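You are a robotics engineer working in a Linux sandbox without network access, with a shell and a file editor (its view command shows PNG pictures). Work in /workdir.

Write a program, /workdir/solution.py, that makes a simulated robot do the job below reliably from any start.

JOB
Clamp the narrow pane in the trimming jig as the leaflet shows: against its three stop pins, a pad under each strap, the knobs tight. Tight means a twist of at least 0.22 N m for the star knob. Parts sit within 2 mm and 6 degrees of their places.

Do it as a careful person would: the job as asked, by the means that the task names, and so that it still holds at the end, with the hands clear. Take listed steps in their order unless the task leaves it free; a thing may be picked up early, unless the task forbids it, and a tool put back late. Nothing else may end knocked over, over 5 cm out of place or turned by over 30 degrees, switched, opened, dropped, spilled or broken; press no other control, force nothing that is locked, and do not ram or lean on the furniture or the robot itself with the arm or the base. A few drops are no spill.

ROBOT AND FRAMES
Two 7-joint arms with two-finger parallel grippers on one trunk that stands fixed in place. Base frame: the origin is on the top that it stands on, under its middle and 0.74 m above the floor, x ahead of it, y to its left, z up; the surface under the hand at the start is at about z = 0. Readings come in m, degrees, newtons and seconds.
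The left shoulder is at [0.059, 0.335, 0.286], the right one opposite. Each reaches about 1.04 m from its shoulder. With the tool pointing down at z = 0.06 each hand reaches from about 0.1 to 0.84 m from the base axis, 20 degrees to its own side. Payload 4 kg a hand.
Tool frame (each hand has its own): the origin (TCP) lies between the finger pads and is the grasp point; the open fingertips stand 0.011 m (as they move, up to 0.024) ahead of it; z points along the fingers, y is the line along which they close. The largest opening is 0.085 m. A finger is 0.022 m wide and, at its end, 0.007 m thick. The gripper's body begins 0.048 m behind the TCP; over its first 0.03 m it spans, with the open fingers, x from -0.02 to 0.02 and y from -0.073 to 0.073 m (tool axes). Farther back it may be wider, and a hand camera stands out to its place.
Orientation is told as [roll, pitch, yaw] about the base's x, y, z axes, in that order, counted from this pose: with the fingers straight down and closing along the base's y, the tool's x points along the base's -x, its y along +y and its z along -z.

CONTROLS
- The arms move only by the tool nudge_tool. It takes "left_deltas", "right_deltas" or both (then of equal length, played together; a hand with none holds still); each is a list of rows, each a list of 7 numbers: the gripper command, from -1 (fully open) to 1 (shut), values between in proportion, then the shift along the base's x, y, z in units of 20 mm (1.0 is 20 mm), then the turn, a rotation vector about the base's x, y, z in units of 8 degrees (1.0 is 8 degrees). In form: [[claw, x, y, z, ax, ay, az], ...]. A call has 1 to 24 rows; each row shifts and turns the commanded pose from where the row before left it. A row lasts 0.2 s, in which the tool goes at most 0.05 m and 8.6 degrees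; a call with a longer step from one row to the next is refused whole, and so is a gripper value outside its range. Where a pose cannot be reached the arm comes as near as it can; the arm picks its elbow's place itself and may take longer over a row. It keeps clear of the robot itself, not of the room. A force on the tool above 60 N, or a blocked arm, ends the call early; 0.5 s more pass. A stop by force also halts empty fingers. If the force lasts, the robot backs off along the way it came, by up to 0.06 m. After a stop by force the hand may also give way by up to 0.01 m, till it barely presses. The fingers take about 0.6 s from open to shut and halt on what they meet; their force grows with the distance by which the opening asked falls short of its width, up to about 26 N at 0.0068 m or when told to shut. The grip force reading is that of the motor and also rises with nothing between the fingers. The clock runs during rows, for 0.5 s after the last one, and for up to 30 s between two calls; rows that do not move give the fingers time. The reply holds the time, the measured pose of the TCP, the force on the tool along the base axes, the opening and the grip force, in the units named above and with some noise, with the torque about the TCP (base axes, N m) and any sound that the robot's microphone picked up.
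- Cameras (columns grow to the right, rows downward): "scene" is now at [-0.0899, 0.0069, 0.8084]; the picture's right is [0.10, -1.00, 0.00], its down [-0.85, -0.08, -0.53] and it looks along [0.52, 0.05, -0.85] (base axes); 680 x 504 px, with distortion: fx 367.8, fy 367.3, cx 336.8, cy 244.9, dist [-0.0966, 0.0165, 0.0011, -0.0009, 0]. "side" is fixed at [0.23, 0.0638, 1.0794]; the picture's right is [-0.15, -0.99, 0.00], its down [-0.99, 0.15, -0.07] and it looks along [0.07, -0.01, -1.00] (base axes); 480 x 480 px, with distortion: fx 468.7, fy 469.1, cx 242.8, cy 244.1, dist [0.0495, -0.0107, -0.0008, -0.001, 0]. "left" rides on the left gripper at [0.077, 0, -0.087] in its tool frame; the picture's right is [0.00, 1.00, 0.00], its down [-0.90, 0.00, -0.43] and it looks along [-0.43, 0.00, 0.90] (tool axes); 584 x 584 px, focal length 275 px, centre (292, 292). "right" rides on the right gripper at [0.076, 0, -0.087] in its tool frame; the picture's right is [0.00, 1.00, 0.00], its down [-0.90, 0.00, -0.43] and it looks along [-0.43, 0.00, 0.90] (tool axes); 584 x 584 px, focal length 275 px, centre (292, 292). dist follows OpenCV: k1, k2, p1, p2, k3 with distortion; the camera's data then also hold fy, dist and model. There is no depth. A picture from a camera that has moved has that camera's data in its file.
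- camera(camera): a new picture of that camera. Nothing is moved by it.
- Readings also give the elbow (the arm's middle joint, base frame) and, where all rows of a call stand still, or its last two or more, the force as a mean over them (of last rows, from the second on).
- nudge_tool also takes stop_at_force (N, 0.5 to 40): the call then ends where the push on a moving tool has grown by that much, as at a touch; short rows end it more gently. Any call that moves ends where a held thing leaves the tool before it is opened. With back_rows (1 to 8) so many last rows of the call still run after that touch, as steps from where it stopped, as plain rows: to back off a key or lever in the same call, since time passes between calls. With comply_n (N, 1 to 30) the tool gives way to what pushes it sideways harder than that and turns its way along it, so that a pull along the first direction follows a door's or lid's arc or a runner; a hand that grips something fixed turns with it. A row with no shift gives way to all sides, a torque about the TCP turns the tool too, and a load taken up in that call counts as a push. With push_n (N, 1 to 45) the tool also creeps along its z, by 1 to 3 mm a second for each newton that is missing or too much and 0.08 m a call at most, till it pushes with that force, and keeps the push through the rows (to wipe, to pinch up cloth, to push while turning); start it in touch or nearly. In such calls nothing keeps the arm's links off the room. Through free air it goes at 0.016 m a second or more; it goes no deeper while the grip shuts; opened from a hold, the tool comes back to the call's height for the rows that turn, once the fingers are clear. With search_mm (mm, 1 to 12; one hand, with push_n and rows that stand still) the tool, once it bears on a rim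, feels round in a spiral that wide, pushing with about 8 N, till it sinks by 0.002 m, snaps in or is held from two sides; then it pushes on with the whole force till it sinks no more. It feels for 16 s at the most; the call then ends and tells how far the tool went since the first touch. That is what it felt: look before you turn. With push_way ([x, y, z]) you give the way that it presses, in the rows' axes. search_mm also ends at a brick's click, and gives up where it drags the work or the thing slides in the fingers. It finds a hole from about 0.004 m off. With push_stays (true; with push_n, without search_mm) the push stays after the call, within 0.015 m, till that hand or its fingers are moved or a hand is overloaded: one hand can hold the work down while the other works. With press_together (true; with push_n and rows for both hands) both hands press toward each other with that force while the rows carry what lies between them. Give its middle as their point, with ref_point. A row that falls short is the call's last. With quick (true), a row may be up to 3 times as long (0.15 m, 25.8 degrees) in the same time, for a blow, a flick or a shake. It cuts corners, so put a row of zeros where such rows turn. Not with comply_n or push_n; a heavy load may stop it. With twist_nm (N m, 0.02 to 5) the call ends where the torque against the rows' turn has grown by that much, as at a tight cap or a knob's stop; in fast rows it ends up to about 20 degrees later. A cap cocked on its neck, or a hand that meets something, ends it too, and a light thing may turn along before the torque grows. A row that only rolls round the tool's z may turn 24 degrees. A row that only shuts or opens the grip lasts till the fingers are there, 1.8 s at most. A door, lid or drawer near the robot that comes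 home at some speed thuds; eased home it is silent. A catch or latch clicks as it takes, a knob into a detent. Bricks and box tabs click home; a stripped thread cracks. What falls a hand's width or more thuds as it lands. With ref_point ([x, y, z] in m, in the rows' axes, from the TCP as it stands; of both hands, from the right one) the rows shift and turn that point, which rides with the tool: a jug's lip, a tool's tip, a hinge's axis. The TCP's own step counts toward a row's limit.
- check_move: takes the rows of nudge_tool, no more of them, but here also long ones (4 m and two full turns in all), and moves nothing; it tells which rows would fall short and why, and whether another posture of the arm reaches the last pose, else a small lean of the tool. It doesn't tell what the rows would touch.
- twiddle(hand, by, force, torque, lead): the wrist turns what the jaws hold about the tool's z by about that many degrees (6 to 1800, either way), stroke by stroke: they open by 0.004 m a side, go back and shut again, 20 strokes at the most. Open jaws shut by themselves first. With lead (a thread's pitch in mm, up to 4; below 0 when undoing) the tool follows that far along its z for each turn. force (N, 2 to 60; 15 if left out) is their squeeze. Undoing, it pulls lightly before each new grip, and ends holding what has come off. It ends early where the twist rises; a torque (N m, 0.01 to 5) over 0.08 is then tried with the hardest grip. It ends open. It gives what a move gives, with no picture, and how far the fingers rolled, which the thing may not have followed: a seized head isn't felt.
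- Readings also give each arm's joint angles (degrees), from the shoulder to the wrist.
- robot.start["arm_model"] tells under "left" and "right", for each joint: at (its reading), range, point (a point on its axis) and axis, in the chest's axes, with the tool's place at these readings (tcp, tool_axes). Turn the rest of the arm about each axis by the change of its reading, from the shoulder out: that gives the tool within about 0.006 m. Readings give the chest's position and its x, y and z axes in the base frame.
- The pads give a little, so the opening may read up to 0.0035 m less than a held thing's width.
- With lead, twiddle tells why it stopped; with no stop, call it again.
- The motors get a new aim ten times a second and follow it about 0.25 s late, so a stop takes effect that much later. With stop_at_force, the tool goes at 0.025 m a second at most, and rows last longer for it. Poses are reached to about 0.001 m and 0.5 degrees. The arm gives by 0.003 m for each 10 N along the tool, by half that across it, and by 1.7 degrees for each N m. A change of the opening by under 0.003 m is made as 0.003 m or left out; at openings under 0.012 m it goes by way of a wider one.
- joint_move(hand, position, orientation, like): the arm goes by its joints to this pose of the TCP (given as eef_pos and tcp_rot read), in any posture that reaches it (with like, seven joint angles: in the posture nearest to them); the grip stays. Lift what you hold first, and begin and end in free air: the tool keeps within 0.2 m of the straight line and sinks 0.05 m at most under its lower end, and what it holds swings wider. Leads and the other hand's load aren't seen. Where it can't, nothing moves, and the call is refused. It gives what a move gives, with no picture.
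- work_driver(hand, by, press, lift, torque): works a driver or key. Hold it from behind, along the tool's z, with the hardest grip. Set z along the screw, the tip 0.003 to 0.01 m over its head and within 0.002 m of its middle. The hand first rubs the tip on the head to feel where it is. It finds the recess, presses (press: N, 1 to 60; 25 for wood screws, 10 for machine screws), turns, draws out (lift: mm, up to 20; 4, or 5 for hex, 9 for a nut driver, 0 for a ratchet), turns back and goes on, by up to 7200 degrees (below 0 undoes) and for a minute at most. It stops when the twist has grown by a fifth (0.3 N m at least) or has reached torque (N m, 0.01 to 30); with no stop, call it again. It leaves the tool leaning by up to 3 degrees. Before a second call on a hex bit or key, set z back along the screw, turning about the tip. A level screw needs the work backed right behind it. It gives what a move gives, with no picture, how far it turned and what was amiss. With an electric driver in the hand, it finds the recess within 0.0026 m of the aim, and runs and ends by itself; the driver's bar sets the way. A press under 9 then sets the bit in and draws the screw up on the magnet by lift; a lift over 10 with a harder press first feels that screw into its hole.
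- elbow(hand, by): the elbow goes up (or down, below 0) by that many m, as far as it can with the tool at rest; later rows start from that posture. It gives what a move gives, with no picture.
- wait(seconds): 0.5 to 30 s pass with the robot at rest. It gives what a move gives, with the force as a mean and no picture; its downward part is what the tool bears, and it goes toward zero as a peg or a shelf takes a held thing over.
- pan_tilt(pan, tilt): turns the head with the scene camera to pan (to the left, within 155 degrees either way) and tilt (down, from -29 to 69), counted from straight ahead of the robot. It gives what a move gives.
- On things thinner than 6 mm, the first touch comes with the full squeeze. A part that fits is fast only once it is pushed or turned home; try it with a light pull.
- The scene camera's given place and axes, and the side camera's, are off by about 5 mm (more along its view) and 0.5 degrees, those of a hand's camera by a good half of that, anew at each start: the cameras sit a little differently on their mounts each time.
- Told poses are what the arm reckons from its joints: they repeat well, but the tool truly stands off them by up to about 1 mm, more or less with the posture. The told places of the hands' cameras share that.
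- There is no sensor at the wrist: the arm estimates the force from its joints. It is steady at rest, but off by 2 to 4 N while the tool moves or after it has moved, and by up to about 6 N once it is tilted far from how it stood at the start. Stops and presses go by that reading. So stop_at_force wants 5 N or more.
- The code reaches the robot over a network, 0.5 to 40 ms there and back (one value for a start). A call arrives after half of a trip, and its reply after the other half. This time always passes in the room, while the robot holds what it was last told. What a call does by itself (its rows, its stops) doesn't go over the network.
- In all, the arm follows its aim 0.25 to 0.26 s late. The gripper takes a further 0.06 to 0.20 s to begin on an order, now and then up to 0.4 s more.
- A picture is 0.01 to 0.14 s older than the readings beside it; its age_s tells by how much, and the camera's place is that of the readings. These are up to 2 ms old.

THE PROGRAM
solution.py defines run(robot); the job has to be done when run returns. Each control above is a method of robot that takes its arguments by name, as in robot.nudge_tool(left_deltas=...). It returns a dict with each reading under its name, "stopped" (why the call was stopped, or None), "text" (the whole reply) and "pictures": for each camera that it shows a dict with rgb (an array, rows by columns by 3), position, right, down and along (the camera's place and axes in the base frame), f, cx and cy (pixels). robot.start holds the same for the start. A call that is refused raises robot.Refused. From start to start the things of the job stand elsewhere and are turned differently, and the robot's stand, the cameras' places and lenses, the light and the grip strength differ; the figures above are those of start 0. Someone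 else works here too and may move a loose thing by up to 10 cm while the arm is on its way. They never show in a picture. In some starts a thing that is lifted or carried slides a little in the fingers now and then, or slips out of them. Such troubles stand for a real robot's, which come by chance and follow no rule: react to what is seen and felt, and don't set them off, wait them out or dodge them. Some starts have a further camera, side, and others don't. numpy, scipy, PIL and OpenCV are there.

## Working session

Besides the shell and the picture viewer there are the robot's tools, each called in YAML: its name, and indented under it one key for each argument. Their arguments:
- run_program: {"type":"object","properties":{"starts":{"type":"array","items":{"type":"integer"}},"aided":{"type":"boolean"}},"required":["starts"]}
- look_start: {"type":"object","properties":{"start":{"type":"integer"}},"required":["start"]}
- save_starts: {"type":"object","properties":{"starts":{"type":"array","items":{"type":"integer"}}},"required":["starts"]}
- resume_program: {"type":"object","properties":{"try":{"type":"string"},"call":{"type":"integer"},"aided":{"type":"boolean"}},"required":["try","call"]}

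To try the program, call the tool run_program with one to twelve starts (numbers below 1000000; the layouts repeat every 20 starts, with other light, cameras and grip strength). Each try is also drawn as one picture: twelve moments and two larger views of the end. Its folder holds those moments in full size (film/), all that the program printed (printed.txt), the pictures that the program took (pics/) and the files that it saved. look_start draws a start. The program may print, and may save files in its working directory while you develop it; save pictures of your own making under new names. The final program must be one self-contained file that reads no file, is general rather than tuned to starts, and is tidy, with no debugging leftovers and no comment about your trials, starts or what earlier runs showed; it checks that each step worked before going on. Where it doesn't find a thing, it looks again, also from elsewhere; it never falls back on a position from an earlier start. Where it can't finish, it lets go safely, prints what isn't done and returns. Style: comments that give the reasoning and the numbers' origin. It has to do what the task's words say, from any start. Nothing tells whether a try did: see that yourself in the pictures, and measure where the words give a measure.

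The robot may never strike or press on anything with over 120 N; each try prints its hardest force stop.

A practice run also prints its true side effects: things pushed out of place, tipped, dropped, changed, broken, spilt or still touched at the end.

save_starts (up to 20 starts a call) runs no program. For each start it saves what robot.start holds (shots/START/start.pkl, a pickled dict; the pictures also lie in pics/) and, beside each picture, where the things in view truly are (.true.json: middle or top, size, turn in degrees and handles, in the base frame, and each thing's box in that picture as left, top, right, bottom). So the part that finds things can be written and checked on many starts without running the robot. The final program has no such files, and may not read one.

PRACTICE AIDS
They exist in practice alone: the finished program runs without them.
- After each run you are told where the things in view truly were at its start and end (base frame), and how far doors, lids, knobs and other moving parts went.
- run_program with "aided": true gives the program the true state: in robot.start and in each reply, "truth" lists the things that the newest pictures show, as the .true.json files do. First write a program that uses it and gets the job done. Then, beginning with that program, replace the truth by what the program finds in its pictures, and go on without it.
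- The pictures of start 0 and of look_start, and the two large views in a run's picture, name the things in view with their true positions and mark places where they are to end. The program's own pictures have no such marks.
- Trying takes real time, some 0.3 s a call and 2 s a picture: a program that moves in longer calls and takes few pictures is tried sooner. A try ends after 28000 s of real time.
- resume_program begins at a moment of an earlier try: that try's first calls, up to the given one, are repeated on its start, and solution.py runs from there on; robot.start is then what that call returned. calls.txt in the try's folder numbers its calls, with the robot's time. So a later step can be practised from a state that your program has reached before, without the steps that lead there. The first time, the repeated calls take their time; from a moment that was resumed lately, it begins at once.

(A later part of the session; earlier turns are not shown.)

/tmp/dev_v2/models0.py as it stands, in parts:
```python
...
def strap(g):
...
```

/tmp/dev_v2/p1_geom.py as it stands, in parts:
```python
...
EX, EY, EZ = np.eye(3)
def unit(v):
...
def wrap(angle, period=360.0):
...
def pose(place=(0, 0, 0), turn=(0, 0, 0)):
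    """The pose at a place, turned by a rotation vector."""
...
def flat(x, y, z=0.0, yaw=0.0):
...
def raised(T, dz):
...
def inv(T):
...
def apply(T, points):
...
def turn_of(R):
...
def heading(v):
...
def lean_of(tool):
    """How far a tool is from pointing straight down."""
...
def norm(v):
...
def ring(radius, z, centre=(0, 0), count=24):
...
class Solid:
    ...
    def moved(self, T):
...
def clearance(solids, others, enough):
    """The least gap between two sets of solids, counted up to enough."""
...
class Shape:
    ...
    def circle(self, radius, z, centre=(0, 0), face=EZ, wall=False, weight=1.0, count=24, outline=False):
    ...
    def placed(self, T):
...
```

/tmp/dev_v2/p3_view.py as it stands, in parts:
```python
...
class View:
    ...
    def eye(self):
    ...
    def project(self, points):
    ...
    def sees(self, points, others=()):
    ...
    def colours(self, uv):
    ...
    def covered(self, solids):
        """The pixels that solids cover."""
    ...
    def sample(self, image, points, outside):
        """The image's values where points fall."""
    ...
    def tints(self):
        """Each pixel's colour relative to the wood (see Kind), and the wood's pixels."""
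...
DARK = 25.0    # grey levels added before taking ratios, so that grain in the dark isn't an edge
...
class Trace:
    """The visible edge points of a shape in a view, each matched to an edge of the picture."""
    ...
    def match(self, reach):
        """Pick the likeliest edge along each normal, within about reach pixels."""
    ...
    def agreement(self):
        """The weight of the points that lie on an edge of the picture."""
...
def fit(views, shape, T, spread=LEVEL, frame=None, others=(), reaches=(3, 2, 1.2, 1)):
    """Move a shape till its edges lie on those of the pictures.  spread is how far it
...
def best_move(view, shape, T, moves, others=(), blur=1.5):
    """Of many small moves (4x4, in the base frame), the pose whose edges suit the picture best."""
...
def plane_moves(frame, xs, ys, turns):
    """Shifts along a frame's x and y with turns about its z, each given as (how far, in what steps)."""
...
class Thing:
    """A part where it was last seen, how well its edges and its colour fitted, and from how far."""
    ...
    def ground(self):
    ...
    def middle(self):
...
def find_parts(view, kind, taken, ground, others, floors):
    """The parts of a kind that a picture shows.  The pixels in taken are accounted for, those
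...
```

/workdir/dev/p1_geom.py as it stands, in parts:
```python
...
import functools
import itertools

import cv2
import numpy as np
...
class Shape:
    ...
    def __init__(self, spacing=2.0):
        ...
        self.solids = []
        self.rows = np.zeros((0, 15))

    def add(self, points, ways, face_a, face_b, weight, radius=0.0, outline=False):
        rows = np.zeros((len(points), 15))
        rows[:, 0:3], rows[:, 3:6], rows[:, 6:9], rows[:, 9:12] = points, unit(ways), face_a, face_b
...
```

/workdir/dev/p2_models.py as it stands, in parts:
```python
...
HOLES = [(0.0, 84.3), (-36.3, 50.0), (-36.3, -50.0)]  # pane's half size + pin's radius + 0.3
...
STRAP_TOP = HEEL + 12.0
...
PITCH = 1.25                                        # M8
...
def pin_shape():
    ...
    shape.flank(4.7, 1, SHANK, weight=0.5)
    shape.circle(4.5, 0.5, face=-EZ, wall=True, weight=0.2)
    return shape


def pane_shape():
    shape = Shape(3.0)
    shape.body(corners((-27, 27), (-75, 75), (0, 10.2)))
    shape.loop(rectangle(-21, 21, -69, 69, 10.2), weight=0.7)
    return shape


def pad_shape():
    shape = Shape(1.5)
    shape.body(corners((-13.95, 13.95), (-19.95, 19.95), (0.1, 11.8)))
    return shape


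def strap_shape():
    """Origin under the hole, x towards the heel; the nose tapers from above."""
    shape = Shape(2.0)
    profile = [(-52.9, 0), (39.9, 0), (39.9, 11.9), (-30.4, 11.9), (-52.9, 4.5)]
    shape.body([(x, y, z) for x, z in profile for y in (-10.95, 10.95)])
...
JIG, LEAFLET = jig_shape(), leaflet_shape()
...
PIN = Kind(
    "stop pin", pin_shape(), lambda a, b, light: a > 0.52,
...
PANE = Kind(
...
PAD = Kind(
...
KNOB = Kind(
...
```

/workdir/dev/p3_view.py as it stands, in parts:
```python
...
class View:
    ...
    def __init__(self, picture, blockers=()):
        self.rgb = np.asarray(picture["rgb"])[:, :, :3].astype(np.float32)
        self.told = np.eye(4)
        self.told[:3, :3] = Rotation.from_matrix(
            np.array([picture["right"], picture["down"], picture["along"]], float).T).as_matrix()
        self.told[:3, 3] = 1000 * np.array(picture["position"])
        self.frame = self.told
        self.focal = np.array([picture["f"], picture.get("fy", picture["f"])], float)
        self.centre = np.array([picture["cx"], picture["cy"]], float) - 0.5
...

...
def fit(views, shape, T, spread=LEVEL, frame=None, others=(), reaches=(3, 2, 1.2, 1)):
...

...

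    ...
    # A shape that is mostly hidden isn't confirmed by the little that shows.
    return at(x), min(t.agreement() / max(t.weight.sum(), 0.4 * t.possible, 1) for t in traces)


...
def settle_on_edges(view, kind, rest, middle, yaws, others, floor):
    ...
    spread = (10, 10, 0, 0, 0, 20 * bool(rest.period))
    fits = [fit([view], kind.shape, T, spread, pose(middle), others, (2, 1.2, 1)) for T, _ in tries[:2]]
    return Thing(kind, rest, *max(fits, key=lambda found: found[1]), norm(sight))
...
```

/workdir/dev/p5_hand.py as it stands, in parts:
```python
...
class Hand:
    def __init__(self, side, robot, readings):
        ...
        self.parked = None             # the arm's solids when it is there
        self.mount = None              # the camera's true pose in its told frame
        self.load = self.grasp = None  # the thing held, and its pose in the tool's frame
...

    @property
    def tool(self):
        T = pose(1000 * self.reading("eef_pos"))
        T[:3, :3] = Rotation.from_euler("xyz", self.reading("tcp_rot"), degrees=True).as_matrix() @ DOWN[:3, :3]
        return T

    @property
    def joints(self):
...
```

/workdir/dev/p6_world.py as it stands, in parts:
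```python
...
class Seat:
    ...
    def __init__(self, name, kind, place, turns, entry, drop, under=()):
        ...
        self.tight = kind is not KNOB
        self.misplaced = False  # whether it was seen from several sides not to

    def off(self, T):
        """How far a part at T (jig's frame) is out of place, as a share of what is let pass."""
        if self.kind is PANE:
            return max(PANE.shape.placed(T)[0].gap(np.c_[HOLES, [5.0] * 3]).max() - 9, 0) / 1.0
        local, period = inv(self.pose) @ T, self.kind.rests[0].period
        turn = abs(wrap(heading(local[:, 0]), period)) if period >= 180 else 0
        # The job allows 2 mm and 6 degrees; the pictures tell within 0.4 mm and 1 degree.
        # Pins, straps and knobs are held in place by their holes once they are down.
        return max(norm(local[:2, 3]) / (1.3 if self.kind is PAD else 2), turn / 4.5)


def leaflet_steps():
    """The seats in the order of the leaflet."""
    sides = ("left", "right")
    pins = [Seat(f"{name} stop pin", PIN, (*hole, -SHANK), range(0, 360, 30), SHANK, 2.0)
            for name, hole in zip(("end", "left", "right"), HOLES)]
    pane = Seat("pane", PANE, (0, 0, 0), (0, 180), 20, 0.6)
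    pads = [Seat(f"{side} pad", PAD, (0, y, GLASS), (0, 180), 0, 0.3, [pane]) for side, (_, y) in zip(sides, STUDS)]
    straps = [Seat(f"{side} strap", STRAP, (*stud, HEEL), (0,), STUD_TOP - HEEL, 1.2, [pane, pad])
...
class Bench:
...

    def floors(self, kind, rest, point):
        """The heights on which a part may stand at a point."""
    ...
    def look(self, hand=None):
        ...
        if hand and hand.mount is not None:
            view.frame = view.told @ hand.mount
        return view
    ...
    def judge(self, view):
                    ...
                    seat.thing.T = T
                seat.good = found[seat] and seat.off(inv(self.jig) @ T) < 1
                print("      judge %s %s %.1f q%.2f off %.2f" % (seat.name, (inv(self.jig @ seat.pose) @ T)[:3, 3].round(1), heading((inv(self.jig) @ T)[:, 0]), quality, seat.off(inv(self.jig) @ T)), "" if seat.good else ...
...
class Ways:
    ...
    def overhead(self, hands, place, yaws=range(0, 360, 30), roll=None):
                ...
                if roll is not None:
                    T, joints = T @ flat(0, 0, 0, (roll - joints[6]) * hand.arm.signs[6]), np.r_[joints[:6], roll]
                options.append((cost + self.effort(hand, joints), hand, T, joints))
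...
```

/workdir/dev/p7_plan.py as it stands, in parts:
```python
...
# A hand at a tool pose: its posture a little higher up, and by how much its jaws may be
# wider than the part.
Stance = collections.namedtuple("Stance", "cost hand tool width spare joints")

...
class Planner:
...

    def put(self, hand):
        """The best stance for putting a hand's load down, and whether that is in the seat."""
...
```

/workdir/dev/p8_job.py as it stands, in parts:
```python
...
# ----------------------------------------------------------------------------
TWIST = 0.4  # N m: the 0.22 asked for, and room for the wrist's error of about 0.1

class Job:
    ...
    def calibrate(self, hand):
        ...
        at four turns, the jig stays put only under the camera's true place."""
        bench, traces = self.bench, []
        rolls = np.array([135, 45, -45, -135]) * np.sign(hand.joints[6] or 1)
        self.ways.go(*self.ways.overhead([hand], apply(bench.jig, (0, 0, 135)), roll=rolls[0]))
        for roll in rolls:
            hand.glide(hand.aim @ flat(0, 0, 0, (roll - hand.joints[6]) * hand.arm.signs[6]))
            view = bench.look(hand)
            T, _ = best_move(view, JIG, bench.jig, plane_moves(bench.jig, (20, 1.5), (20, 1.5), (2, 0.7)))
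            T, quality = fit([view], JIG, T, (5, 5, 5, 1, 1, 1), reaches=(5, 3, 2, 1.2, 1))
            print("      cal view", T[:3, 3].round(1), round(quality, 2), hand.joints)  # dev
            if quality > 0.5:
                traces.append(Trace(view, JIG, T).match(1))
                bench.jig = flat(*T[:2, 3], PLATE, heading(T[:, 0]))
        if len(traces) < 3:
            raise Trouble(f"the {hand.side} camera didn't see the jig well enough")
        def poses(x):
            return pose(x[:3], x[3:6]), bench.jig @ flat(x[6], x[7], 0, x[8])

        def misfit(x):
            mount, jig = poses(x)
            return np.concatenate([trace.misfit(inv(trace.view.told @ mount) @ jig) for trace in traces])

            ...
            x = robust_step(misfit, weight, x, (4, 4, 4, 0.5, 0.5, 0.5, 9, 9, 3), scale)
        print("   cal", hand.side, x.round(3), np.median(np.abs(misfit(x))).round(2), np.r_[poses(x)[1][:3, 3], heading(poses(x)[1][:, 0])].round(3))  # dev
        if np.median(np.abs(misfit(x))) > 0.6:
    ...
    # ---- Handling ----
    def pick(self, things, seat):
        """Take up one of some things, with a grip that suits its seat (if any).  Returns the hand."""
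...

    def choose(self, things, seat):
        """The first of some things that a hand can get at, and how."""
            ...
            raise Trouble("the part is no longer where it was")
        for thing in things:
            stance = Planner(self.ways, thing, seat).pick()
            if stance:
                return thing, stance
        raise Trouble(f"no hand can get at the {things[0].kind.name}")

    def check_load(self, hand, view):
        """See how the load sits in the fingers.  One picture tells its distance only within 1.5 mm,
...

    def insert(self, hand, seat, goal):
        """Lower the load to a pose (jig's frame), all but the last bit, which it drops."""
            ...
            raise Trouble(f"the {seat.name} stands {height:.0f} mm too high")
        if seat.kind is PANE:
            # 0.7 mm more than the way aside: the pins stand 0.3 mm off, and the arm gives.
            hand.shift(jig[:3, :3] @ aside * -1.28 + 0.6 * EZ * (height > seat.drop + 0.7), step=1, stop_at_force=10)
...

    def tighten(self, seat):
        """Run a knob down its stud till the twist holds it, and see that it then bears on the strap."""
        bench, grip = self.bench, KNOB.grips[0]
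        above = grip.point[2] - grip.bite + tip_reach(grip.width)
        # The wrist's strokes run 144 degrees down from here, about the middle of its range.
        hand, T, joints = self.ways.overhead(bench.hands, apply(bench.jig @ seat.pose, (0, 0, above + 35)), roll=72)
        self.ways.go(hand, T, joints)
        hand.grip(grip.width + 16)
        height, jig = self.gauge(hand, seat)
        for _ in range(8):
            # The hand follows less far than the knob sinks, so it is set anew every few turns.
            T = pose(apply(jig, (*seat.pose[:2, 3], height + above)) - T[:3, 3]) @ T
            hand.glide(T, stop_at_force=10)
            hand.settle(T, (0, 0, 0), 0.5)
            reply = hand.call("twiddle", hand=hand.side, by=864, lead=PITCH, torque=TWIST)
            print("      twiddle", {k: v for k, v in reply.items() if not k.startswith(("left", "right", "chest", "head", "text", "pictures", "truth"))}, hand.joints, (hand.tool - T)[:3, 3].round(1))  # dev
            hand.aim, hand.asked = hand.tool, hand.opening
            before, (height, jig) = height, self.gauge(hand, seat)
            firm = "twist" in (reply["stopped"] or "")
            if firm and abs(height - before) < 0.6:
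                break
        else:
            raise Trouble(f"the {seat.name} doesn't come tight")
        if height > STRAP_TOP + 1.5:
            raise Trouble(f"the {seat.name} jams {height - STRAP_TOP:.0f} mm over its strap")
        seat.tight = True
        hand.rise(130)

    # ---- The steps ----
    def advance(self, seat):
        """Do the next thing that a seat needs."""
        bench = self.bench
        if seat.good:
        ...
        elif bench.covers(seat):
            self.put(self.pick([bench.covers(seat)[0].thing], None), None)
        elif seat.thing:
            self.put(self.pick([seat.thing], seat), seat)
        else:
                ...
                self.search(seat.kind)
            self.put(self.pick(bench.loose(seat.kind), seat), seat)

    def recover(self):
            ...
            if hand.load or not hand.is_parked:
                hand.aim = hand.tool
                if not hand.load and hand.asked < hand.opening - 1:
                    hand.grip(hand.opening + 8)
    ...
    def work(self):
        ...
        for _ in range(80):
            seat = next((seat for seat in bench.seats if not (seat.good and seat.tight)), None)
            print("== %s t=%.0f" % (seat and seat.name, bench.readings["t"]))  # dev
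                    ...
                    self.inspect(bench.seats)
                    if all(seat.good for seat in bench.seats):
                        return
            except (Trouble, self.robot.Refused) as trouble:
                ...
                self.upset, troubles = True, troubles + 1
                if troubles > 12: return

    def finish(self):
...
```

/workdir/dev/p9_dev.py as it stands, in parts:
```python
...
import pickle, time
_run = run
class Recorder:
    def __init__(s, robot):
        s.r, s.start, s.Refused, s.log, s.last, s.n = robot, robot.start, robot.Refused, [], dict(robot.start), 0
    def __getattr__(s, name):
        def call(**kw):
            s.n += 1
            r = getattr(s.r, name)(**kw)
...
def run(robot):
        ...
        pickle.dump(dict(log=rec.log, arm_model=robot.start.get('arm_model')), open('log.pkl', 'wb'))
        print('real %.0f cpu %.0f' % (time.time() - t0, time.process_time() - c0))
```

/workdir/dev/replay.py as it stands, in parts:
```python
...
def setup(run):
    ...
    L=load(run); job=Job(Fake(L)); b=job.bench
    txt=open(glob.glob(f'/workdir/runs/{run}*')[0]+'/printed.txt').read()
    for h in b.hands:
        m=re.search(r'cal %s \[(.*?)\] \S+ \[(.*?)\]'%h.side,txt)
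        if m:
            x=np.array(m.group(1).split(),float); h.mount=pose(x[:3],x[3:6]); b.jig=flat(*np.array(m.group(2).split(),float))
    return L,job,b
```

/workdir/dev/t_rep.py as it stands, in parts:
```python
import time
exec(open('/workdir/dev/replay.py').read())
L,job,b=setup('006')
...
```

View /tmp/m.png

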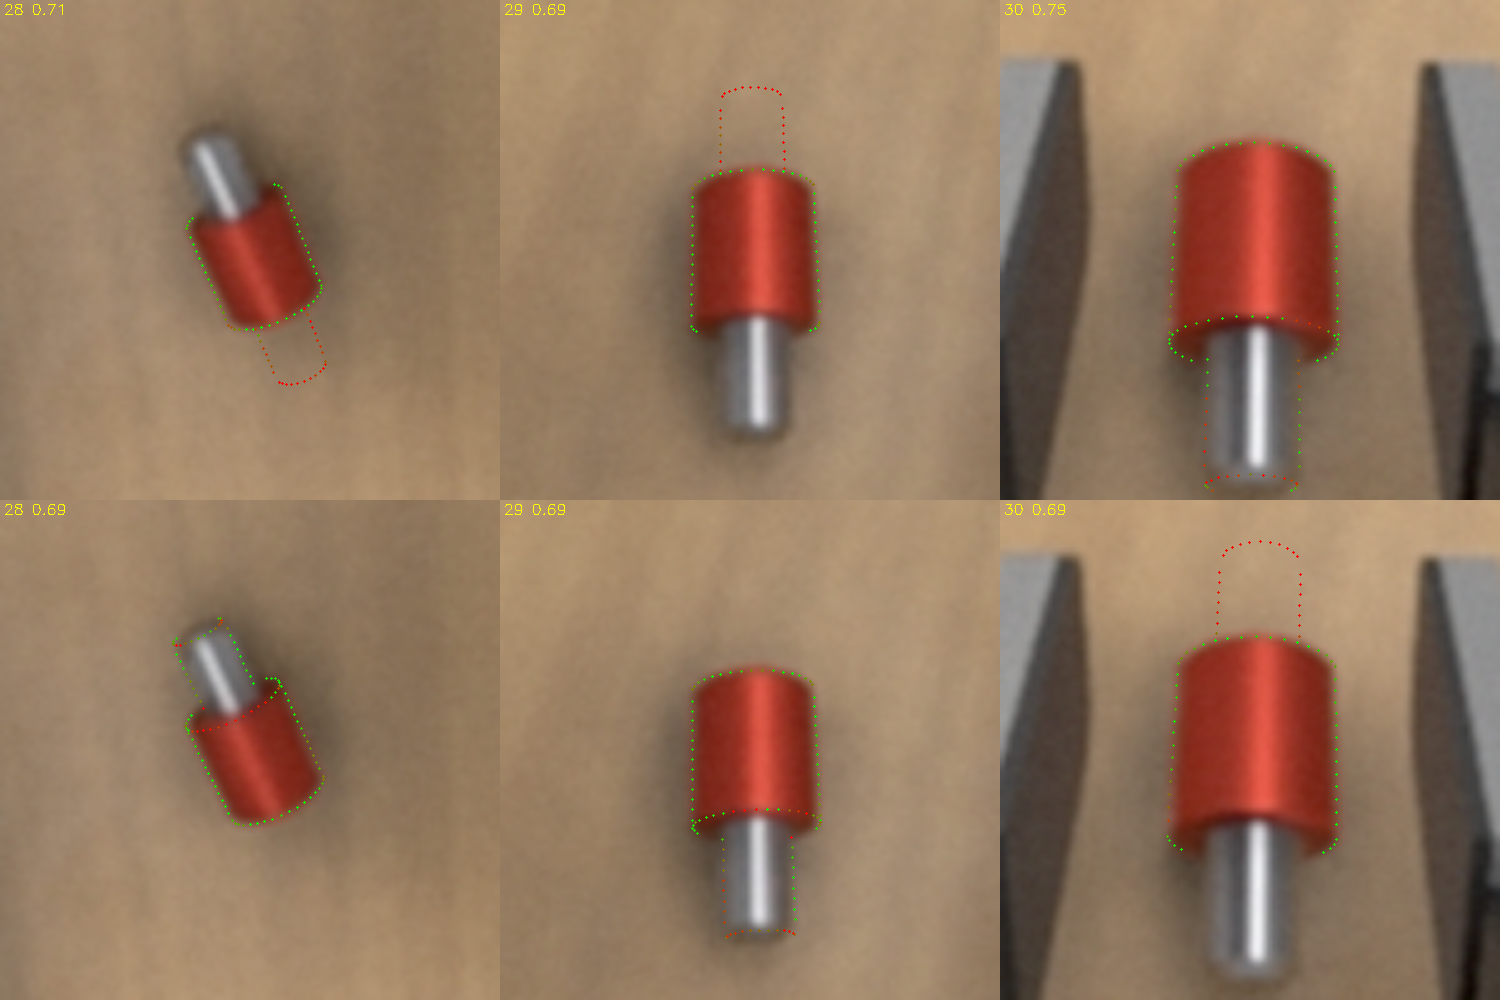

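```bash
cd /workdir && python3 - <<'E'
def sub(p,a,b,n=1):
    p='dev/'+p; s=open(p).read()
    assert s.count(a)>=1,(p,a)
    assert n!=1 or s.count(a)==1,(p,a,s.count(a))
    open(p,'w').write(s.replace(a,b))

# ---- pin way round
sub('p1_geom.py','''        self.rows = np.zeros((0, 15))

''','''        self.rows = np.zeros((0, 15))
        self.likeness = lambda view, T: 1.0  # a further test of a pose, where edges alone mislead

''')
sub('p2_models.py','''    shape.circle(4.5, 0.5, face=-EZ, wall=True, weight=0.2)
    return shape
''','''    shape.circle(4.5, 0.5, face=-EZ, wall=True, weight=0.2)
    shape.likeness = pin_likeness
    return shape


def pin_likeness(view, T):
    """The edges of a pin's head fit either way round.  Its top, though, is plain red, while
    its steel shank glints: its brightness varies by some 0.6 (as a logarithm) across it,
    that of bare ground by 0.1."""
    red = PIN.tint(*view.tints[:3])
    sight = unit(view.eye - apply(T, (0, 0, 24)))
    if T[:3, 2] @ sight > 0.45:
        points = apply(T, np.vstack([ring(radius, 34, count=8) for radius in (2, 5)]))
        shares = np.clip((view.sample(red, points, True)[view.sees(points)].mean() - 0.55) / 0.3, 0, 1) if view.sees(points).any() else 1
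    else:
        across = np.outer(np.linspace(-4.5, 4.5, 13), unit(np.cross(T[:3, 2], sight)))
        points = apply(T, np.outer((2, 4, 6, 8), EZ))[:, None] + across
        glint = np.ptp(np.log(view.colours(view.project(points))[..., 2] + DARK), axis=1)
        shares = np.clip((np.median(glint * ~view.sample(red, points, False).all(1)) - 0.1) / 0.2, 0, 1)
    return 0.6 + 0.4 * shares
''')
sub('p3_view.py','''    return at(x), min(t.agreement() / max(t.weight.sum(), 0.4 * t.possible, 1) for t in traces)''',
'''    return at(x), min(t.agreement() / max(t.weight.sum(), 0.4 * t.possible, 1) * shape.likeness(t.view, at(x)) for t in traces)''')
sub('p3_view.py','''for T, _ in tries[:2]]''','''for T, _ in tries[:2 + len(tries) // 5]]''')

# ---- camera frame
sub('p3_view.py','''        self.told = np.eye(4)
        self.told[:3, :3] = Rotation.from_matrix(
            np.array([picture["right"], picture["down"], picture["along"]], float).T).as_matrix()
        self.told[:3, 3] = 1000 * np.array(picture["position"])
        self.frame = self.told
''','''        self.frame = pose(1000 * np.array(picture["position"]))
        self.frame[:3, :3] = Rotation.from_matrix(
            np.array([picture["right"], picture["down"], picture["along"]], float).T).as_matrix()
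''')
sub('p5_hand.py','''        self.mount = None              # the camera's true pose in its told frame''','''        self.mount = None              # its camera's pose in the tool's frame, once measured''')
sub('p6_world.py','view.frame = view.told @ hand.mount','view.frame = hand.tool @ hand.mount')
sub('p8_job.py','''        bench, traces = self.bench, []
''','''        bench, traces, tools = self.bench, [], []
''')
sub('p8_job.py','''                traces.append(Trace(view, JIG, T).match(1))
''','''                traces.append(Trace(view, JIG, T).match(1))
                tools.append(hand.tool)
''')
sub('p8_job.py','''            return pose(x[:3], x[3:6]), bench.jig @ flat(x[6], x[7], 0, x[8])''','''            return inv(tools[0]) @ traces[0].view.frame @ pose(x[:3], x[3:6]), bench.jig @ flat(x[6], x[7], 0, x[8])''')
sub('p8_job.py','''trace.misfit(inv(trace.view.told @ mount) @ jig) for trace in traces])''','''trace.misfit(inv(tool @ mount) @ jig) for tool, trace in zip(tools, traces)])''')
sub('p8_job.py','''print("   cal", hand.side, x.round(3), np.median''','''print("   cal", hand.side, np.r_[poses(x)[0][:3, 3], turn_of(poses(x)[0])].round(3), np.median''')
sub('p8_job.py','''rolls = np.array([135, 45, -45, -135]) * np.sign(hand.joints[6] or 1)''','''rolls = np.array([135, 45, -45, -135]) * np.sign(hand.roll or 1)''')
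sub('p8_job.py','''(roll - hand.joints[6]) * hand.arm.signs[6]))''','''roll - hand.roll))''')
sub('p5_hand.py','''    @property
    def opening(self):''','''    @property
    def roll(self):
        """The last joint's angle, counted about the tool's z."""
        return self.joints[6] * self.arm.signs[6]

    @property
    def opening(self):''')
sub('p6_world.py','''                    T, joints = T @ flat(0, 0, 0, (roll - joints[6]) * hand.arm.signs[6]), np.r_[joints[:6], roll]''',
'''                    sign = hand.arm.signs[6]
                    T, joints = T @ flat(0, 0, 0, roll - sign * joints[6]), np.r_[joints[:6], sign * roll]''')

# ---- tolerances
sub('p6_world.py','''        self.misplaced = False  # whether it was seen from several sides not to

    def off(self, T):
        """How far a part at T (jig's frame) is out of place, as a share of what is let pass."""
        if self.kind is PANE:
            return max(PANE.shape.placed(T)[0].gap(np.c_[HOLES, [5.0] * 3]).max() - 9, 0) / 1.0
        local, period = inv(self.pose) @ T, self.kind.rests[0].period
        turn = abs(wrap(heading(local[:, 0]), period)) if period >= 180 else 0
        # The job allows 2 mm and 6 degrees; the pictures tell within 0.4 mm and 1 degree.
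        # Pins, straps and knobs are held in place by their holes once they are down.
        return max(norm(local[:2, 3]) / (1.3 if self.kind is PAD else 2), turn / 4.5)
''','''        self.misplaced = False  # whether it was seen from several sides not to
        self.puts = 0        # how often a part was put there

    def off(self, T):
        """How far a part at T (jig's frame) is out of place, as a share of the job's 2 mm and 6 degrees."""
        if self.kind is PANE:
            return max(PANE.shape.placed(T)[0].gap(np.c_[HOLES, [5.0] * 3]).max() - 9, 0) / 2
        local, period = inv(self.pose) @ T, self.kind.rests[0].period
        turn = abs(wrap(heading(local[:, 0]), period)) if period >= 180 else 0
        return max(norm(local[:2, 3]) / 2, turn / 6)

    def leeway(self, covered):
        """The share of that which is let pass.  Pins, straps and knobs are held in place by their
        holes.  The pane and the pads may yet creep by 0.5 mm, and are measured within 0.4 mm, so
        they get half of it for as long as it is easy to put them in again."""
        return 0.5 if self.kind in (PANE, PAD) and not (self.good or covered) and self.puts < 3 else 0.95
''')
sub('p6_world.py','''seat.good = found[seat] and seat.off(inv(self.jig) @ T) < 1''','''seat.good = found[seat] and seat.off(inv(self.jig) @ T) < seat.leeway(self.covers(seat))''')
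sub('p6_world.py','''    def floors(self''','''    def next_seat(self):
        """The first seat that needs work.  What is under a tight knob stays as it is."""
        clamped = [under for seat in self.seats if seat.kind is KNOB and seat.tight for under in (seat, *seat.under)]
        return next((seat for seat in self.seats if not (seat.good and seat.tight) and seat not in clamped), None)

    def floors(self''')
sub('p6_world.py','''(0, 180), 0, 0.3, [pane])''','''(0, 180), 0, 1.0, [pane])''')
sub('p8_job.py','''seat = next((seat for seat in bench.seats if not (seat.good and seat.tight)), None)''','''seat = bench.next_seat()''')
sub('p8_job.py','''                    if all(seat.good for seat in bench.seats):
''','''                    if not bench.next_seat():
''')
sub('p8_job.py','''                if troubles > 12: return
''','''                if troubles > 20:
                    return
''')

# ---- drag
sub('p7_plan.py','''# wider than the part.
Stance = collections.namedtuple("Stance", "cost hand tool width spare joints")''','''# wider than the part.  With drag, it doesn't grip the part but pulls it that way.
Stance = collections.namedtuple("Stance", "cost hand tool width spare joints drag", defaults=[None])''')
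sub('p7_plan.py','''    def put(self, hand):''','''    def drag(self):
        """For a thing that lies too close to others for the fingers: the best stance for pressing
        the shut fingertips on it and pulling it 30 mm into the open, or None."""
        solids, floor = self.thing.solids, self.thing.ground[2, 3]
        walls = [solid for solid in self.others + TRUNK if solid.high[2] > floor + 2]
        top = np.r_[self.thing.middle[:2], max(solid.high[2] for solid in solids) + tip_reach(0)]
        gap, options = clearance(solids, walls, 25), []
        for way in ring(30, 0, count=16):
            gaps = [clearance([solid.moved(pose(share * way)) for solid in solids], walls, 25) for share in (0.2, 0.6, 1)]
            if min(gaps) > min(gap, 2) and gaps[-1] > gap + 3:
                for hand, yaw in itertools.product(self.bench.hands, range(0, 360, 30)):
                    tool = flat(*top, yaw) @ DOWN
                    start = self.stance(hand, tool, 0, HOVER)
                    if start and self.stance(hand, pose(way) @ tool, 0, HOVER):
                        cost = start.cost + self.ways.effort(hand, start.joints) - is_over(hand, tool) - gaps[-1] / 2
                        options.append(start._replace(cost=cost, drag=way))
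        return cheapest(options)

    def put(self, hand):''')
sub('p8_job.py','''        for thing in things:
            stance = Planner(self.ways, thing, seat).pick()
            if stance:
                return thing, stance
''','''        for plan, thing in itertools.product((Planner.pick, Planner.drag), things):
            stance = plan(Planner(self.ways, thing, seat))
            if stance:
                return thing, stance
''')

s=open('dev/p8_job.py').read()
a=s.index('    def pick(self, things, seat):'); b=s.index('    def choose(')
s=s[:a]+'''    def fetch(self, things, seat):
        """Take one of some things to a seat (with none, out of the way), or a step nearer to that."""
        thing, stance, view = self.approach(things, seat)
        if stance.drag is None:
            self.pick(thing, stance, view)
            self.put(stance.hand, seat)
        else:
            self.drag(stance)

    def approach(self, things, seat):
        """Bring a hand over one of some things, and plan anew from what it sees there, till the plan stands."""
        bench, hand, view = self.bench, None, None
        for _ in range(6):
            thing, stance = self.choose(things, seat)
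            if stance.hand is hand and is_over(hand, stance.tool):
                return thing, stance, view
            hand = stance.hand
            print("   pick", thing.kind.name, thing.rest.name, thing.middle.round(), hand.side, "lean %.0f cost %.1f spare %d" % (lean_of(stance.tool), stance.cost, stance.spare), stance.drag)  # dev
            self.ways.go(hand, raised(stance.tool, HOVER), stance.joints)
            view = self.look_round(hand)
            if thing not in bench.seated():
                things = sorted(bench.loose(thing.kind), key=lambda other: norm(other.middle - thing.middle))
        raise Trouble(f"the {thing.kind.name} doesn't stay where it was seen")

    def drag(self, stance):
        """The rubber of the fingertips holds better on a part than the part does on the bench."""
        hand = stance.hand
        hand.grip(0)
        hand.glide(raised(stance.tool, 6), stop_at_force=10)
        hand.move(raised(stance.tool, -2), step=4, stop_at_force=TOUCH)
        hand.shift(stance.drag, step=3, push_n=7, stop_at_force=20)
        hand.rise(110)
        self.look_round(hand)

    def pick(self, thing, stance, high):
        """Take up a thing that the hand has just seen in the view high."""
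        bench, hand, kind, grasp = self.bench, stance.hand, thing.kind, inv(stance.tool) @ thing.T
        hand.grip(stance.width + stance.spare)
        hand.glide(raised(stance.tool, 25), stop_at_force=10)
        # A second picture from just above it gives its height too, and shows that it is still there.
        T, quality = fit([high, bench.look(hand)], kind.shape, thing.T, (5, 5, 0.5, 0, 0, 5 * bool(thing.rest.period)),
                         others=bench.standing(thing))
        print("      two views", (T - thing.T)[:3, 3].round(2), round(quality, 2), T[:3, 3].round(1), round(heading(T[:, 0]), 1))  # dev
        if quality < 0.5:
            raise Trouble(f"the {kind.name} is no longer where it was")
        thing.T = T
        hand.glide(T @ inv(grasp), stop_at_force=TOUCH + 2)
        hand.settle(T @ inv(grasp), (0, 0, tip_reach(stance.width)), 0.6)
        hand.grip(0)
        hand.glide(hand.aim)
        print("      gripped", hand.opening, hand.reading("wrist_force"))  # dev
        if abs(hand.opening - stance.width) > 4:
            raise Trouble(f"the {hand.side} hand missed the {kind.name}")
        bench.remove(thing)
        hand.load, hand.grasp, hand.width = thing, inv(hand.tool) @ thing.T, hand.opening
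        hand.rise(OVER_JIG if bench.on_jig(thing.middle, 30) else CARRY + 4)
        self.check_load(hand)

'''+s[b:]
a=s.index('    def check_load('); b=s.index('    def insert(')
s=s[:a]+'''    def check_load(self, hand):
        """See how the load sits in the fingers.  Returns the picture, and whether it has slid.
        One picture hardly tells a shift along its line of sight, so the load is taken to have
        stayed, or else to have sunk straight down, unless another pose fits plainly better."""
        shape = hand.load.kind.shape

        def measure(view, grasp, across=0, down=0, turn=0):
            tips = flat(*apply(hand.tool, (0, 0, tip_reach(hand.width) - 5)), heading(hand.tool[:, 1]) - 90)
            moves = plane_moves(tips @ pose(turn=(90, 0, 0)), (across, 0.8), (down, 0.8), (turn, 2))
            T, _ = best_move(view, shape, hand.tool @ grasp, moves, blur=1.0)
            T, quality = fit([view], shape, T, (across / 4, 0.5, 1.5, 0, turn / 4, 0.5), tips, reaches=(2, 1.2, 1))
            print("      load", across, down, turn, (inv(tips) @ T @ inv(hand.tool @ hand.grasp) @ tips)[:3, 3].round(2), turn_of(inv(tips) @ T @ inv(hand.tool @ hand.grasp) @ tips).round(1), round(quality, 2))  # dev
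            return quality, inv(hand.tool) @ T

        view = self.bench.look(hand)
        options = [measure(view, hand.grasp, *leeway) for leeway in ((0, 0, 0), (0, 15, 0), (10, 15, 24))]
        qualities, grasps = np.array([quality for quality, _ in options]), [grasp for _, grasp in options]
        doubts = np.array([0, 0.08, 0.16])
        if (qualities - doubts).argmax():
            # What lies behind the load may feign its edges, but not from two places.
            hand.glide(raised(hand.aim, 15))
            view = self.bench.look(hand)
            qualities = (qualities + [measure(view, grasp)[0] for grasp in grasps]) / 2
        best = (qualities - doubts).argmax()
        if best: print("      SLID", best)  # dev
        if qualities[best] < 0.4:
            raise Trouble(f"the {hand.load.kind.name} isn't seen well in the hand")
        hand.grasp = grasps[best]
        return view, best > 0

    def put(self, hand, seat):
        """Put the load into a seat if there is one and the grip suits it, else onto the bench."""
        bench, thing = self.bench, hand.load
        for _ in range(3):
            stance, seated = Planner(self.ways, thing, seat).put(hand)
            print("   put", thing.kind.name, "in " + seat.name if seated else "on the bench", stance.tool[:3, 3].round(), "lean %.0f cost %.1f spare %d" % (lean_of(stance.tool), stance.cost, stance.spare))  # dev
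            goal = stance.tool @ hand.grasp
            self.ways.go(hand, raised(stance.tool, OVER_JIG - goal[2, 3] if seated else CARRY + 4), stance.joints)
            hand.glide(hand.aim)
            if not seated or not self.check_load(hand)[1]:
                break
        if seated:
            goal = raised(goal, -seat.drop)
            self.insert(hand, seat, inv(bench.jig) @ goal)
        else:
            # It may have slid down in the fingers; the touch ends the way in any case.
            hand.glide(raised(stance.tool, 15), stop_at_force=10)
            hand.move(raised(stance.tool, -1), step=4, stop_at_force=TOUCH)
        hand.load = None
        hand.grip(hand.width + min(stance.spare, 8))
        hand.rise(110)
        if seated:
            hand.grip(OPEN)
            seat.thing, seat.misplaced = Thing(thing.kind, thing.kind.rests[0], goal, 1.0, 0.0), False
            seat.puts += 1
            bench.judge(bench.look(hand))
        else:
            self.look_round(hand)

'''+s[b:]
s=s.replace('''        view = bench.look(hand)
        self.check_load(hand, view)
        jig = bench.refit_jig(view)
        target = jig @ goal @ inv(hand.grasp)
        hand.settle(raised(target, seat.entry + 2.5), hand.grasp[:3, 3])
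''','''        jig = bench.refit_jig(self.check_load(hand)[0])
        target = jig @ goal @ inv(hand.grasp)
        hand.glide(raised(target, seat.entry + 2.5), stop_at_force=TOUCH + 2)
        hand.settle(raised(target, seat.entry + 2.5), hand.grasp[:3, 3])
''')
s=s.replace('''        if seat.kind is PANE:
            # 0.7 mm more''','''        if seat.kind is PAD:
            # Nothing guides a pad, so it is set right once more where it is let go.
            hand.settle(raised(target, max(height, seat.drop)), hand.grasp[:3, 3], 0.3)
            print("      settled", (apply(hand.tool, hand.grasp[:3, 3]) - apply(target, hand.grasp[:3, 3])).round(2), hand.reading("wrist_force"))  # dev
        if seat.kind is PANE:
            # 0.7 mm more''')
a=s.index('    def tighten('); b=s.index('    # ---- The steps')
s=s[:a]+'''    def tighten(self, seat):
        """Run a knob down its stud till the twist holds it, and see that it then bears on the strap."""
        bench, grip, twists = self.bench, KNOB.grips[0], []
        above = grip.point[2] - grip.bite + tip_reach(grip.width)
        # The wrist's strokes run 144 degrees from here, about the middle of its range.
        hand, hover, joints = self.ways.overhead(bench.hands, apply(bench.jig @ seat.pose, (0, 0, above + 30)), roll=-72)
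        for _ in range(12):
            # The hand follows less far than the knob sinks, so it is set anew every few turns.
            self.ways.go(hand, hover, joints)
            hand.grip(grip.width + 16)
            height, jig = self.gauge(hand, seat)
            # The first stop may come 10 degrees early, so a second one is waited for.  A weak
            # grip slips sooner, and is given more strokes.
            if sum(twist >= 0.3 for twist in twists) >= 2 or sum(twist >= TIGHT for twist in twists) >= 4:
                break
            T = pose(apply(jig, (*seat.pose[:2, 3], height + above)) - hover[:3, 3]) @ hover
            hand.glide(T, stop_at_force=10)
            hand.settle(T, (0, 0, 0), 0.5)
            reply = hand.call("twiddle", hand=hand.side, by=864 if height > STRAP_TOP + 0.8 else 288, lead=PITCH, torque=TWIST)
            print("      twiddle", {k: v for k, v in reply.items() if not k.startswith(("left", "right", "chest", "head", "text", "pictures", "truth"))}, hand.joints, (hand.tool - T)[:3, 3].round(1))  # dev
            slipped = re.search(r"([\\d.]+) N m", reply["stopped"] or "")
            twists.append(float(slipped[1]) if slipped else TWIST * ("torque asked" in (reply["stopped"] or "")))
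            hand.aim, hand.asked = hand.tool, hand.opening
            hand.shift((0, 0, hover[2, 3] - hand.aim[2, 3]))
        else:
            raise Trouble(f"the {seat.name} doesn't come tight")
        if height > STRAP_TOP + 2:
            raise Trouble(f"the {seat.name} jams {height - STRAP_TOP:.0f} mm over its strap")
        seat.tight = True
        hand.rise(130)

'''+s[b:]
s=s.replace('''TWIST = 0.4  # N m: the 0.22 asked for, and room for the wrist's error of about 0.1''','''TIGHT = 0.22  # N m, as the job asks
TWIST = 0.4   # N m: room for the wrist's error of about 0.1; the fingers slip on a knob near there''')
s=s.replace('''            self.put(self.pick([bench.covers(seat)[0].thing], None), None)''','''            self.fetch([bench.covers(seat)[0].thing], None)''')
s=s.replace('''            self.put(self.pick([seat.thing], seat), seat)''','''            self.fetch([seat.thing], seat)''')
s=s.replace('''            self.put(self.pick(bench.loose(seat.kind), seat), seat)''','''            self.fetch(bench.loose(seat.kind), seat)''')
s=s.replace('''                hand.aim = hand.tool
                if not hand.load and hand.asked''','''                hand.call("wait", seconds=0.5)
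                hand.aim = hand.tool
                if not hand.load and hand.asked''')
open('dev/p8_job.py','w').write(s)
sub('p1_geom.py','import itertools\n','import itertools\nimport re\n')
sub('p9_dev.py','''_run = run
''','''_run = run
_print = print
_out = []
def print(*a):
    line = ' '.join(map(str, a)); _out.append(line)
    if line.startswith(('Trouble', 'Not done', 'The pane', 'real')): _print(line[:90])
''')
sub('p9_dev.py','''        print('real''','''        open('dev.txt', 'w').write('\\n'.join(_out) + '\\n')
        print('real''')
sub('replay.py',"+'/printed.txt').read()","+'/printed.txt').read()\n    d=glob.glob(f'/workdir/runs/{run}*')[0]; new=os.path.exists(d+'/dev.txt')\n    if new: txt=open(d+'/dev.txt').read()")
sub('replay.py',"h.mount=pose(x[:3],x[3:6]);","h.mount=(np.eye(4) if new else pose((76.3,0,-86.7),(-20,-20,88.33)))@pose(x[:3],x[3:6]);")
E
sh build.sh && cat > /tmp/a.py <<'E'
exec(open('/workdir/dev/replay.py').read())
L,job,b=setup('007_start4')
for i in (9,10,11,12,24,25,26,28,29,30,34,35,36,38,40,44):
    if L['log'][i]['cam']=='scene': continue
    v=at(b,i); b.things=[]
    ts=find_parts(v,PIN,v.covered(v.blockers),v.covered(JIG.placed(b.jig)),JIG.placed(b.jig),b.floors)
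    print(i,'; '.join('%s %s z%s %.2f like %.2f'%(t.rest.name,t.middle.round(),t.T[:3,2].round(1),t.quality,pin_likeness(v,t.T)) for t in ts))
E
python3 /tmp/a.py
```

```text
9 on its side [420. 170.   9.] z[-0.1  1.   0. ] 0.78 like 1.00; upright [481. 220.  24.] z[-0. -0.  1.] 0.86 like 1.00
10 on its side [420. 170.   9.] z[-0.1  1.   0. ] 0.74 like 1.00
11 on its side [425. 156.   9.] z[-0.1  1.  -0. ] 0.71 like 1.00
12 upright [520. -40.  24.] z[-0.  0.  1.] 0.89 like 1.00
24 upright [322.  52.  44.] z[-0.  0.  1.] 0.45 like 1.00; upright [358.  83.  44.] z[0. 0. 1.] 0.42 like 1.00
25 upright [489. 353.  24.] z[0. 0. 1.] 0.92 like 1.00
26 upright [489. 353.  24.] z[-0.  0.  1.] 0.90 like 1.00
28 on its side [494. 300.   9.] z[ 0.3 -1.   0. ] 0.69 like 1.00
29 on its side [495. 301.   9.] z[ 0.3 -1.   0. ] 0.69 like 1.00
30 on its side [494. 301.   9.] z[ 0.3 -1.   0. ] 0.74 like 1.00
34 on its side [320.  51.  29.] z[-0.8 -0.7 -0. ] 0.76 like 1.00; upside down [322. -51.  30.] z[ 0. -0. -1.] 0.79 like 1.00
35 upside down [320.  50.  30.] z[ 0. -0. -1.] 0.83 like 1.00; upside down [323. -51.  30.] z[-0.  0. -1.] 0.79 like 1.00
36 on its side [356.  85.  29.] z[ 0.2 -1.   0. ] 0.68 like 1.00; upside down [320.  51.  30.] z[ 0. -0. -1.] 0.75 like 1.00
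38 upright [323.  47.  44.] z[ 0. -0.  1.] 0.41 like 1.00; upright [357.  80.  44.] z[ 0. -0.  1.] 0.51 like 1.00
40 upright [324.  44.  44.] z[ 0. -0.  1.] 0.43 like 1.00; upside down [325. -49.  30.] z[ 0. -0. -1.] 0.47 like 1.00
44 upright [321.  47.  44.] z[-0. -0.  1.] 0.43 like 1.00; upright [357.  79.  44.] z[ 0. -0.  1.] 0.58 like 1.00
```

```bash
cd /workdir; ls; wc -l dev/p*.py solution.py; cat build.sh; python3 -c "import ast;ast.parse(open('solution.py').read())"
```

```text
all.txt
build.sh
dev
pics
runs
shots
show.py
solution.py
start0
   216 dev/p1_geom.py
   250 dev/p2_models.py
   374 dev/p3_view.py
    74 dev/p4_arm.py
   127 dev/p5_hand.py
   339 dev/p6_world.py
   165 dev/p7_plan.py
   415 dev/p8_job.py
    31 dev/p9_dev.py
  1991 solution.py
  3982 total
cd /workdir
if [ "$1" = final ]; then cat dev/p[1-8]_*.py | grep -v '# dev$' > solution.py; else cat dev/p[1-9]_*.py > solution.py; fi
python3 -c "import ast;ast.parse(open('solution.py').read())"
```

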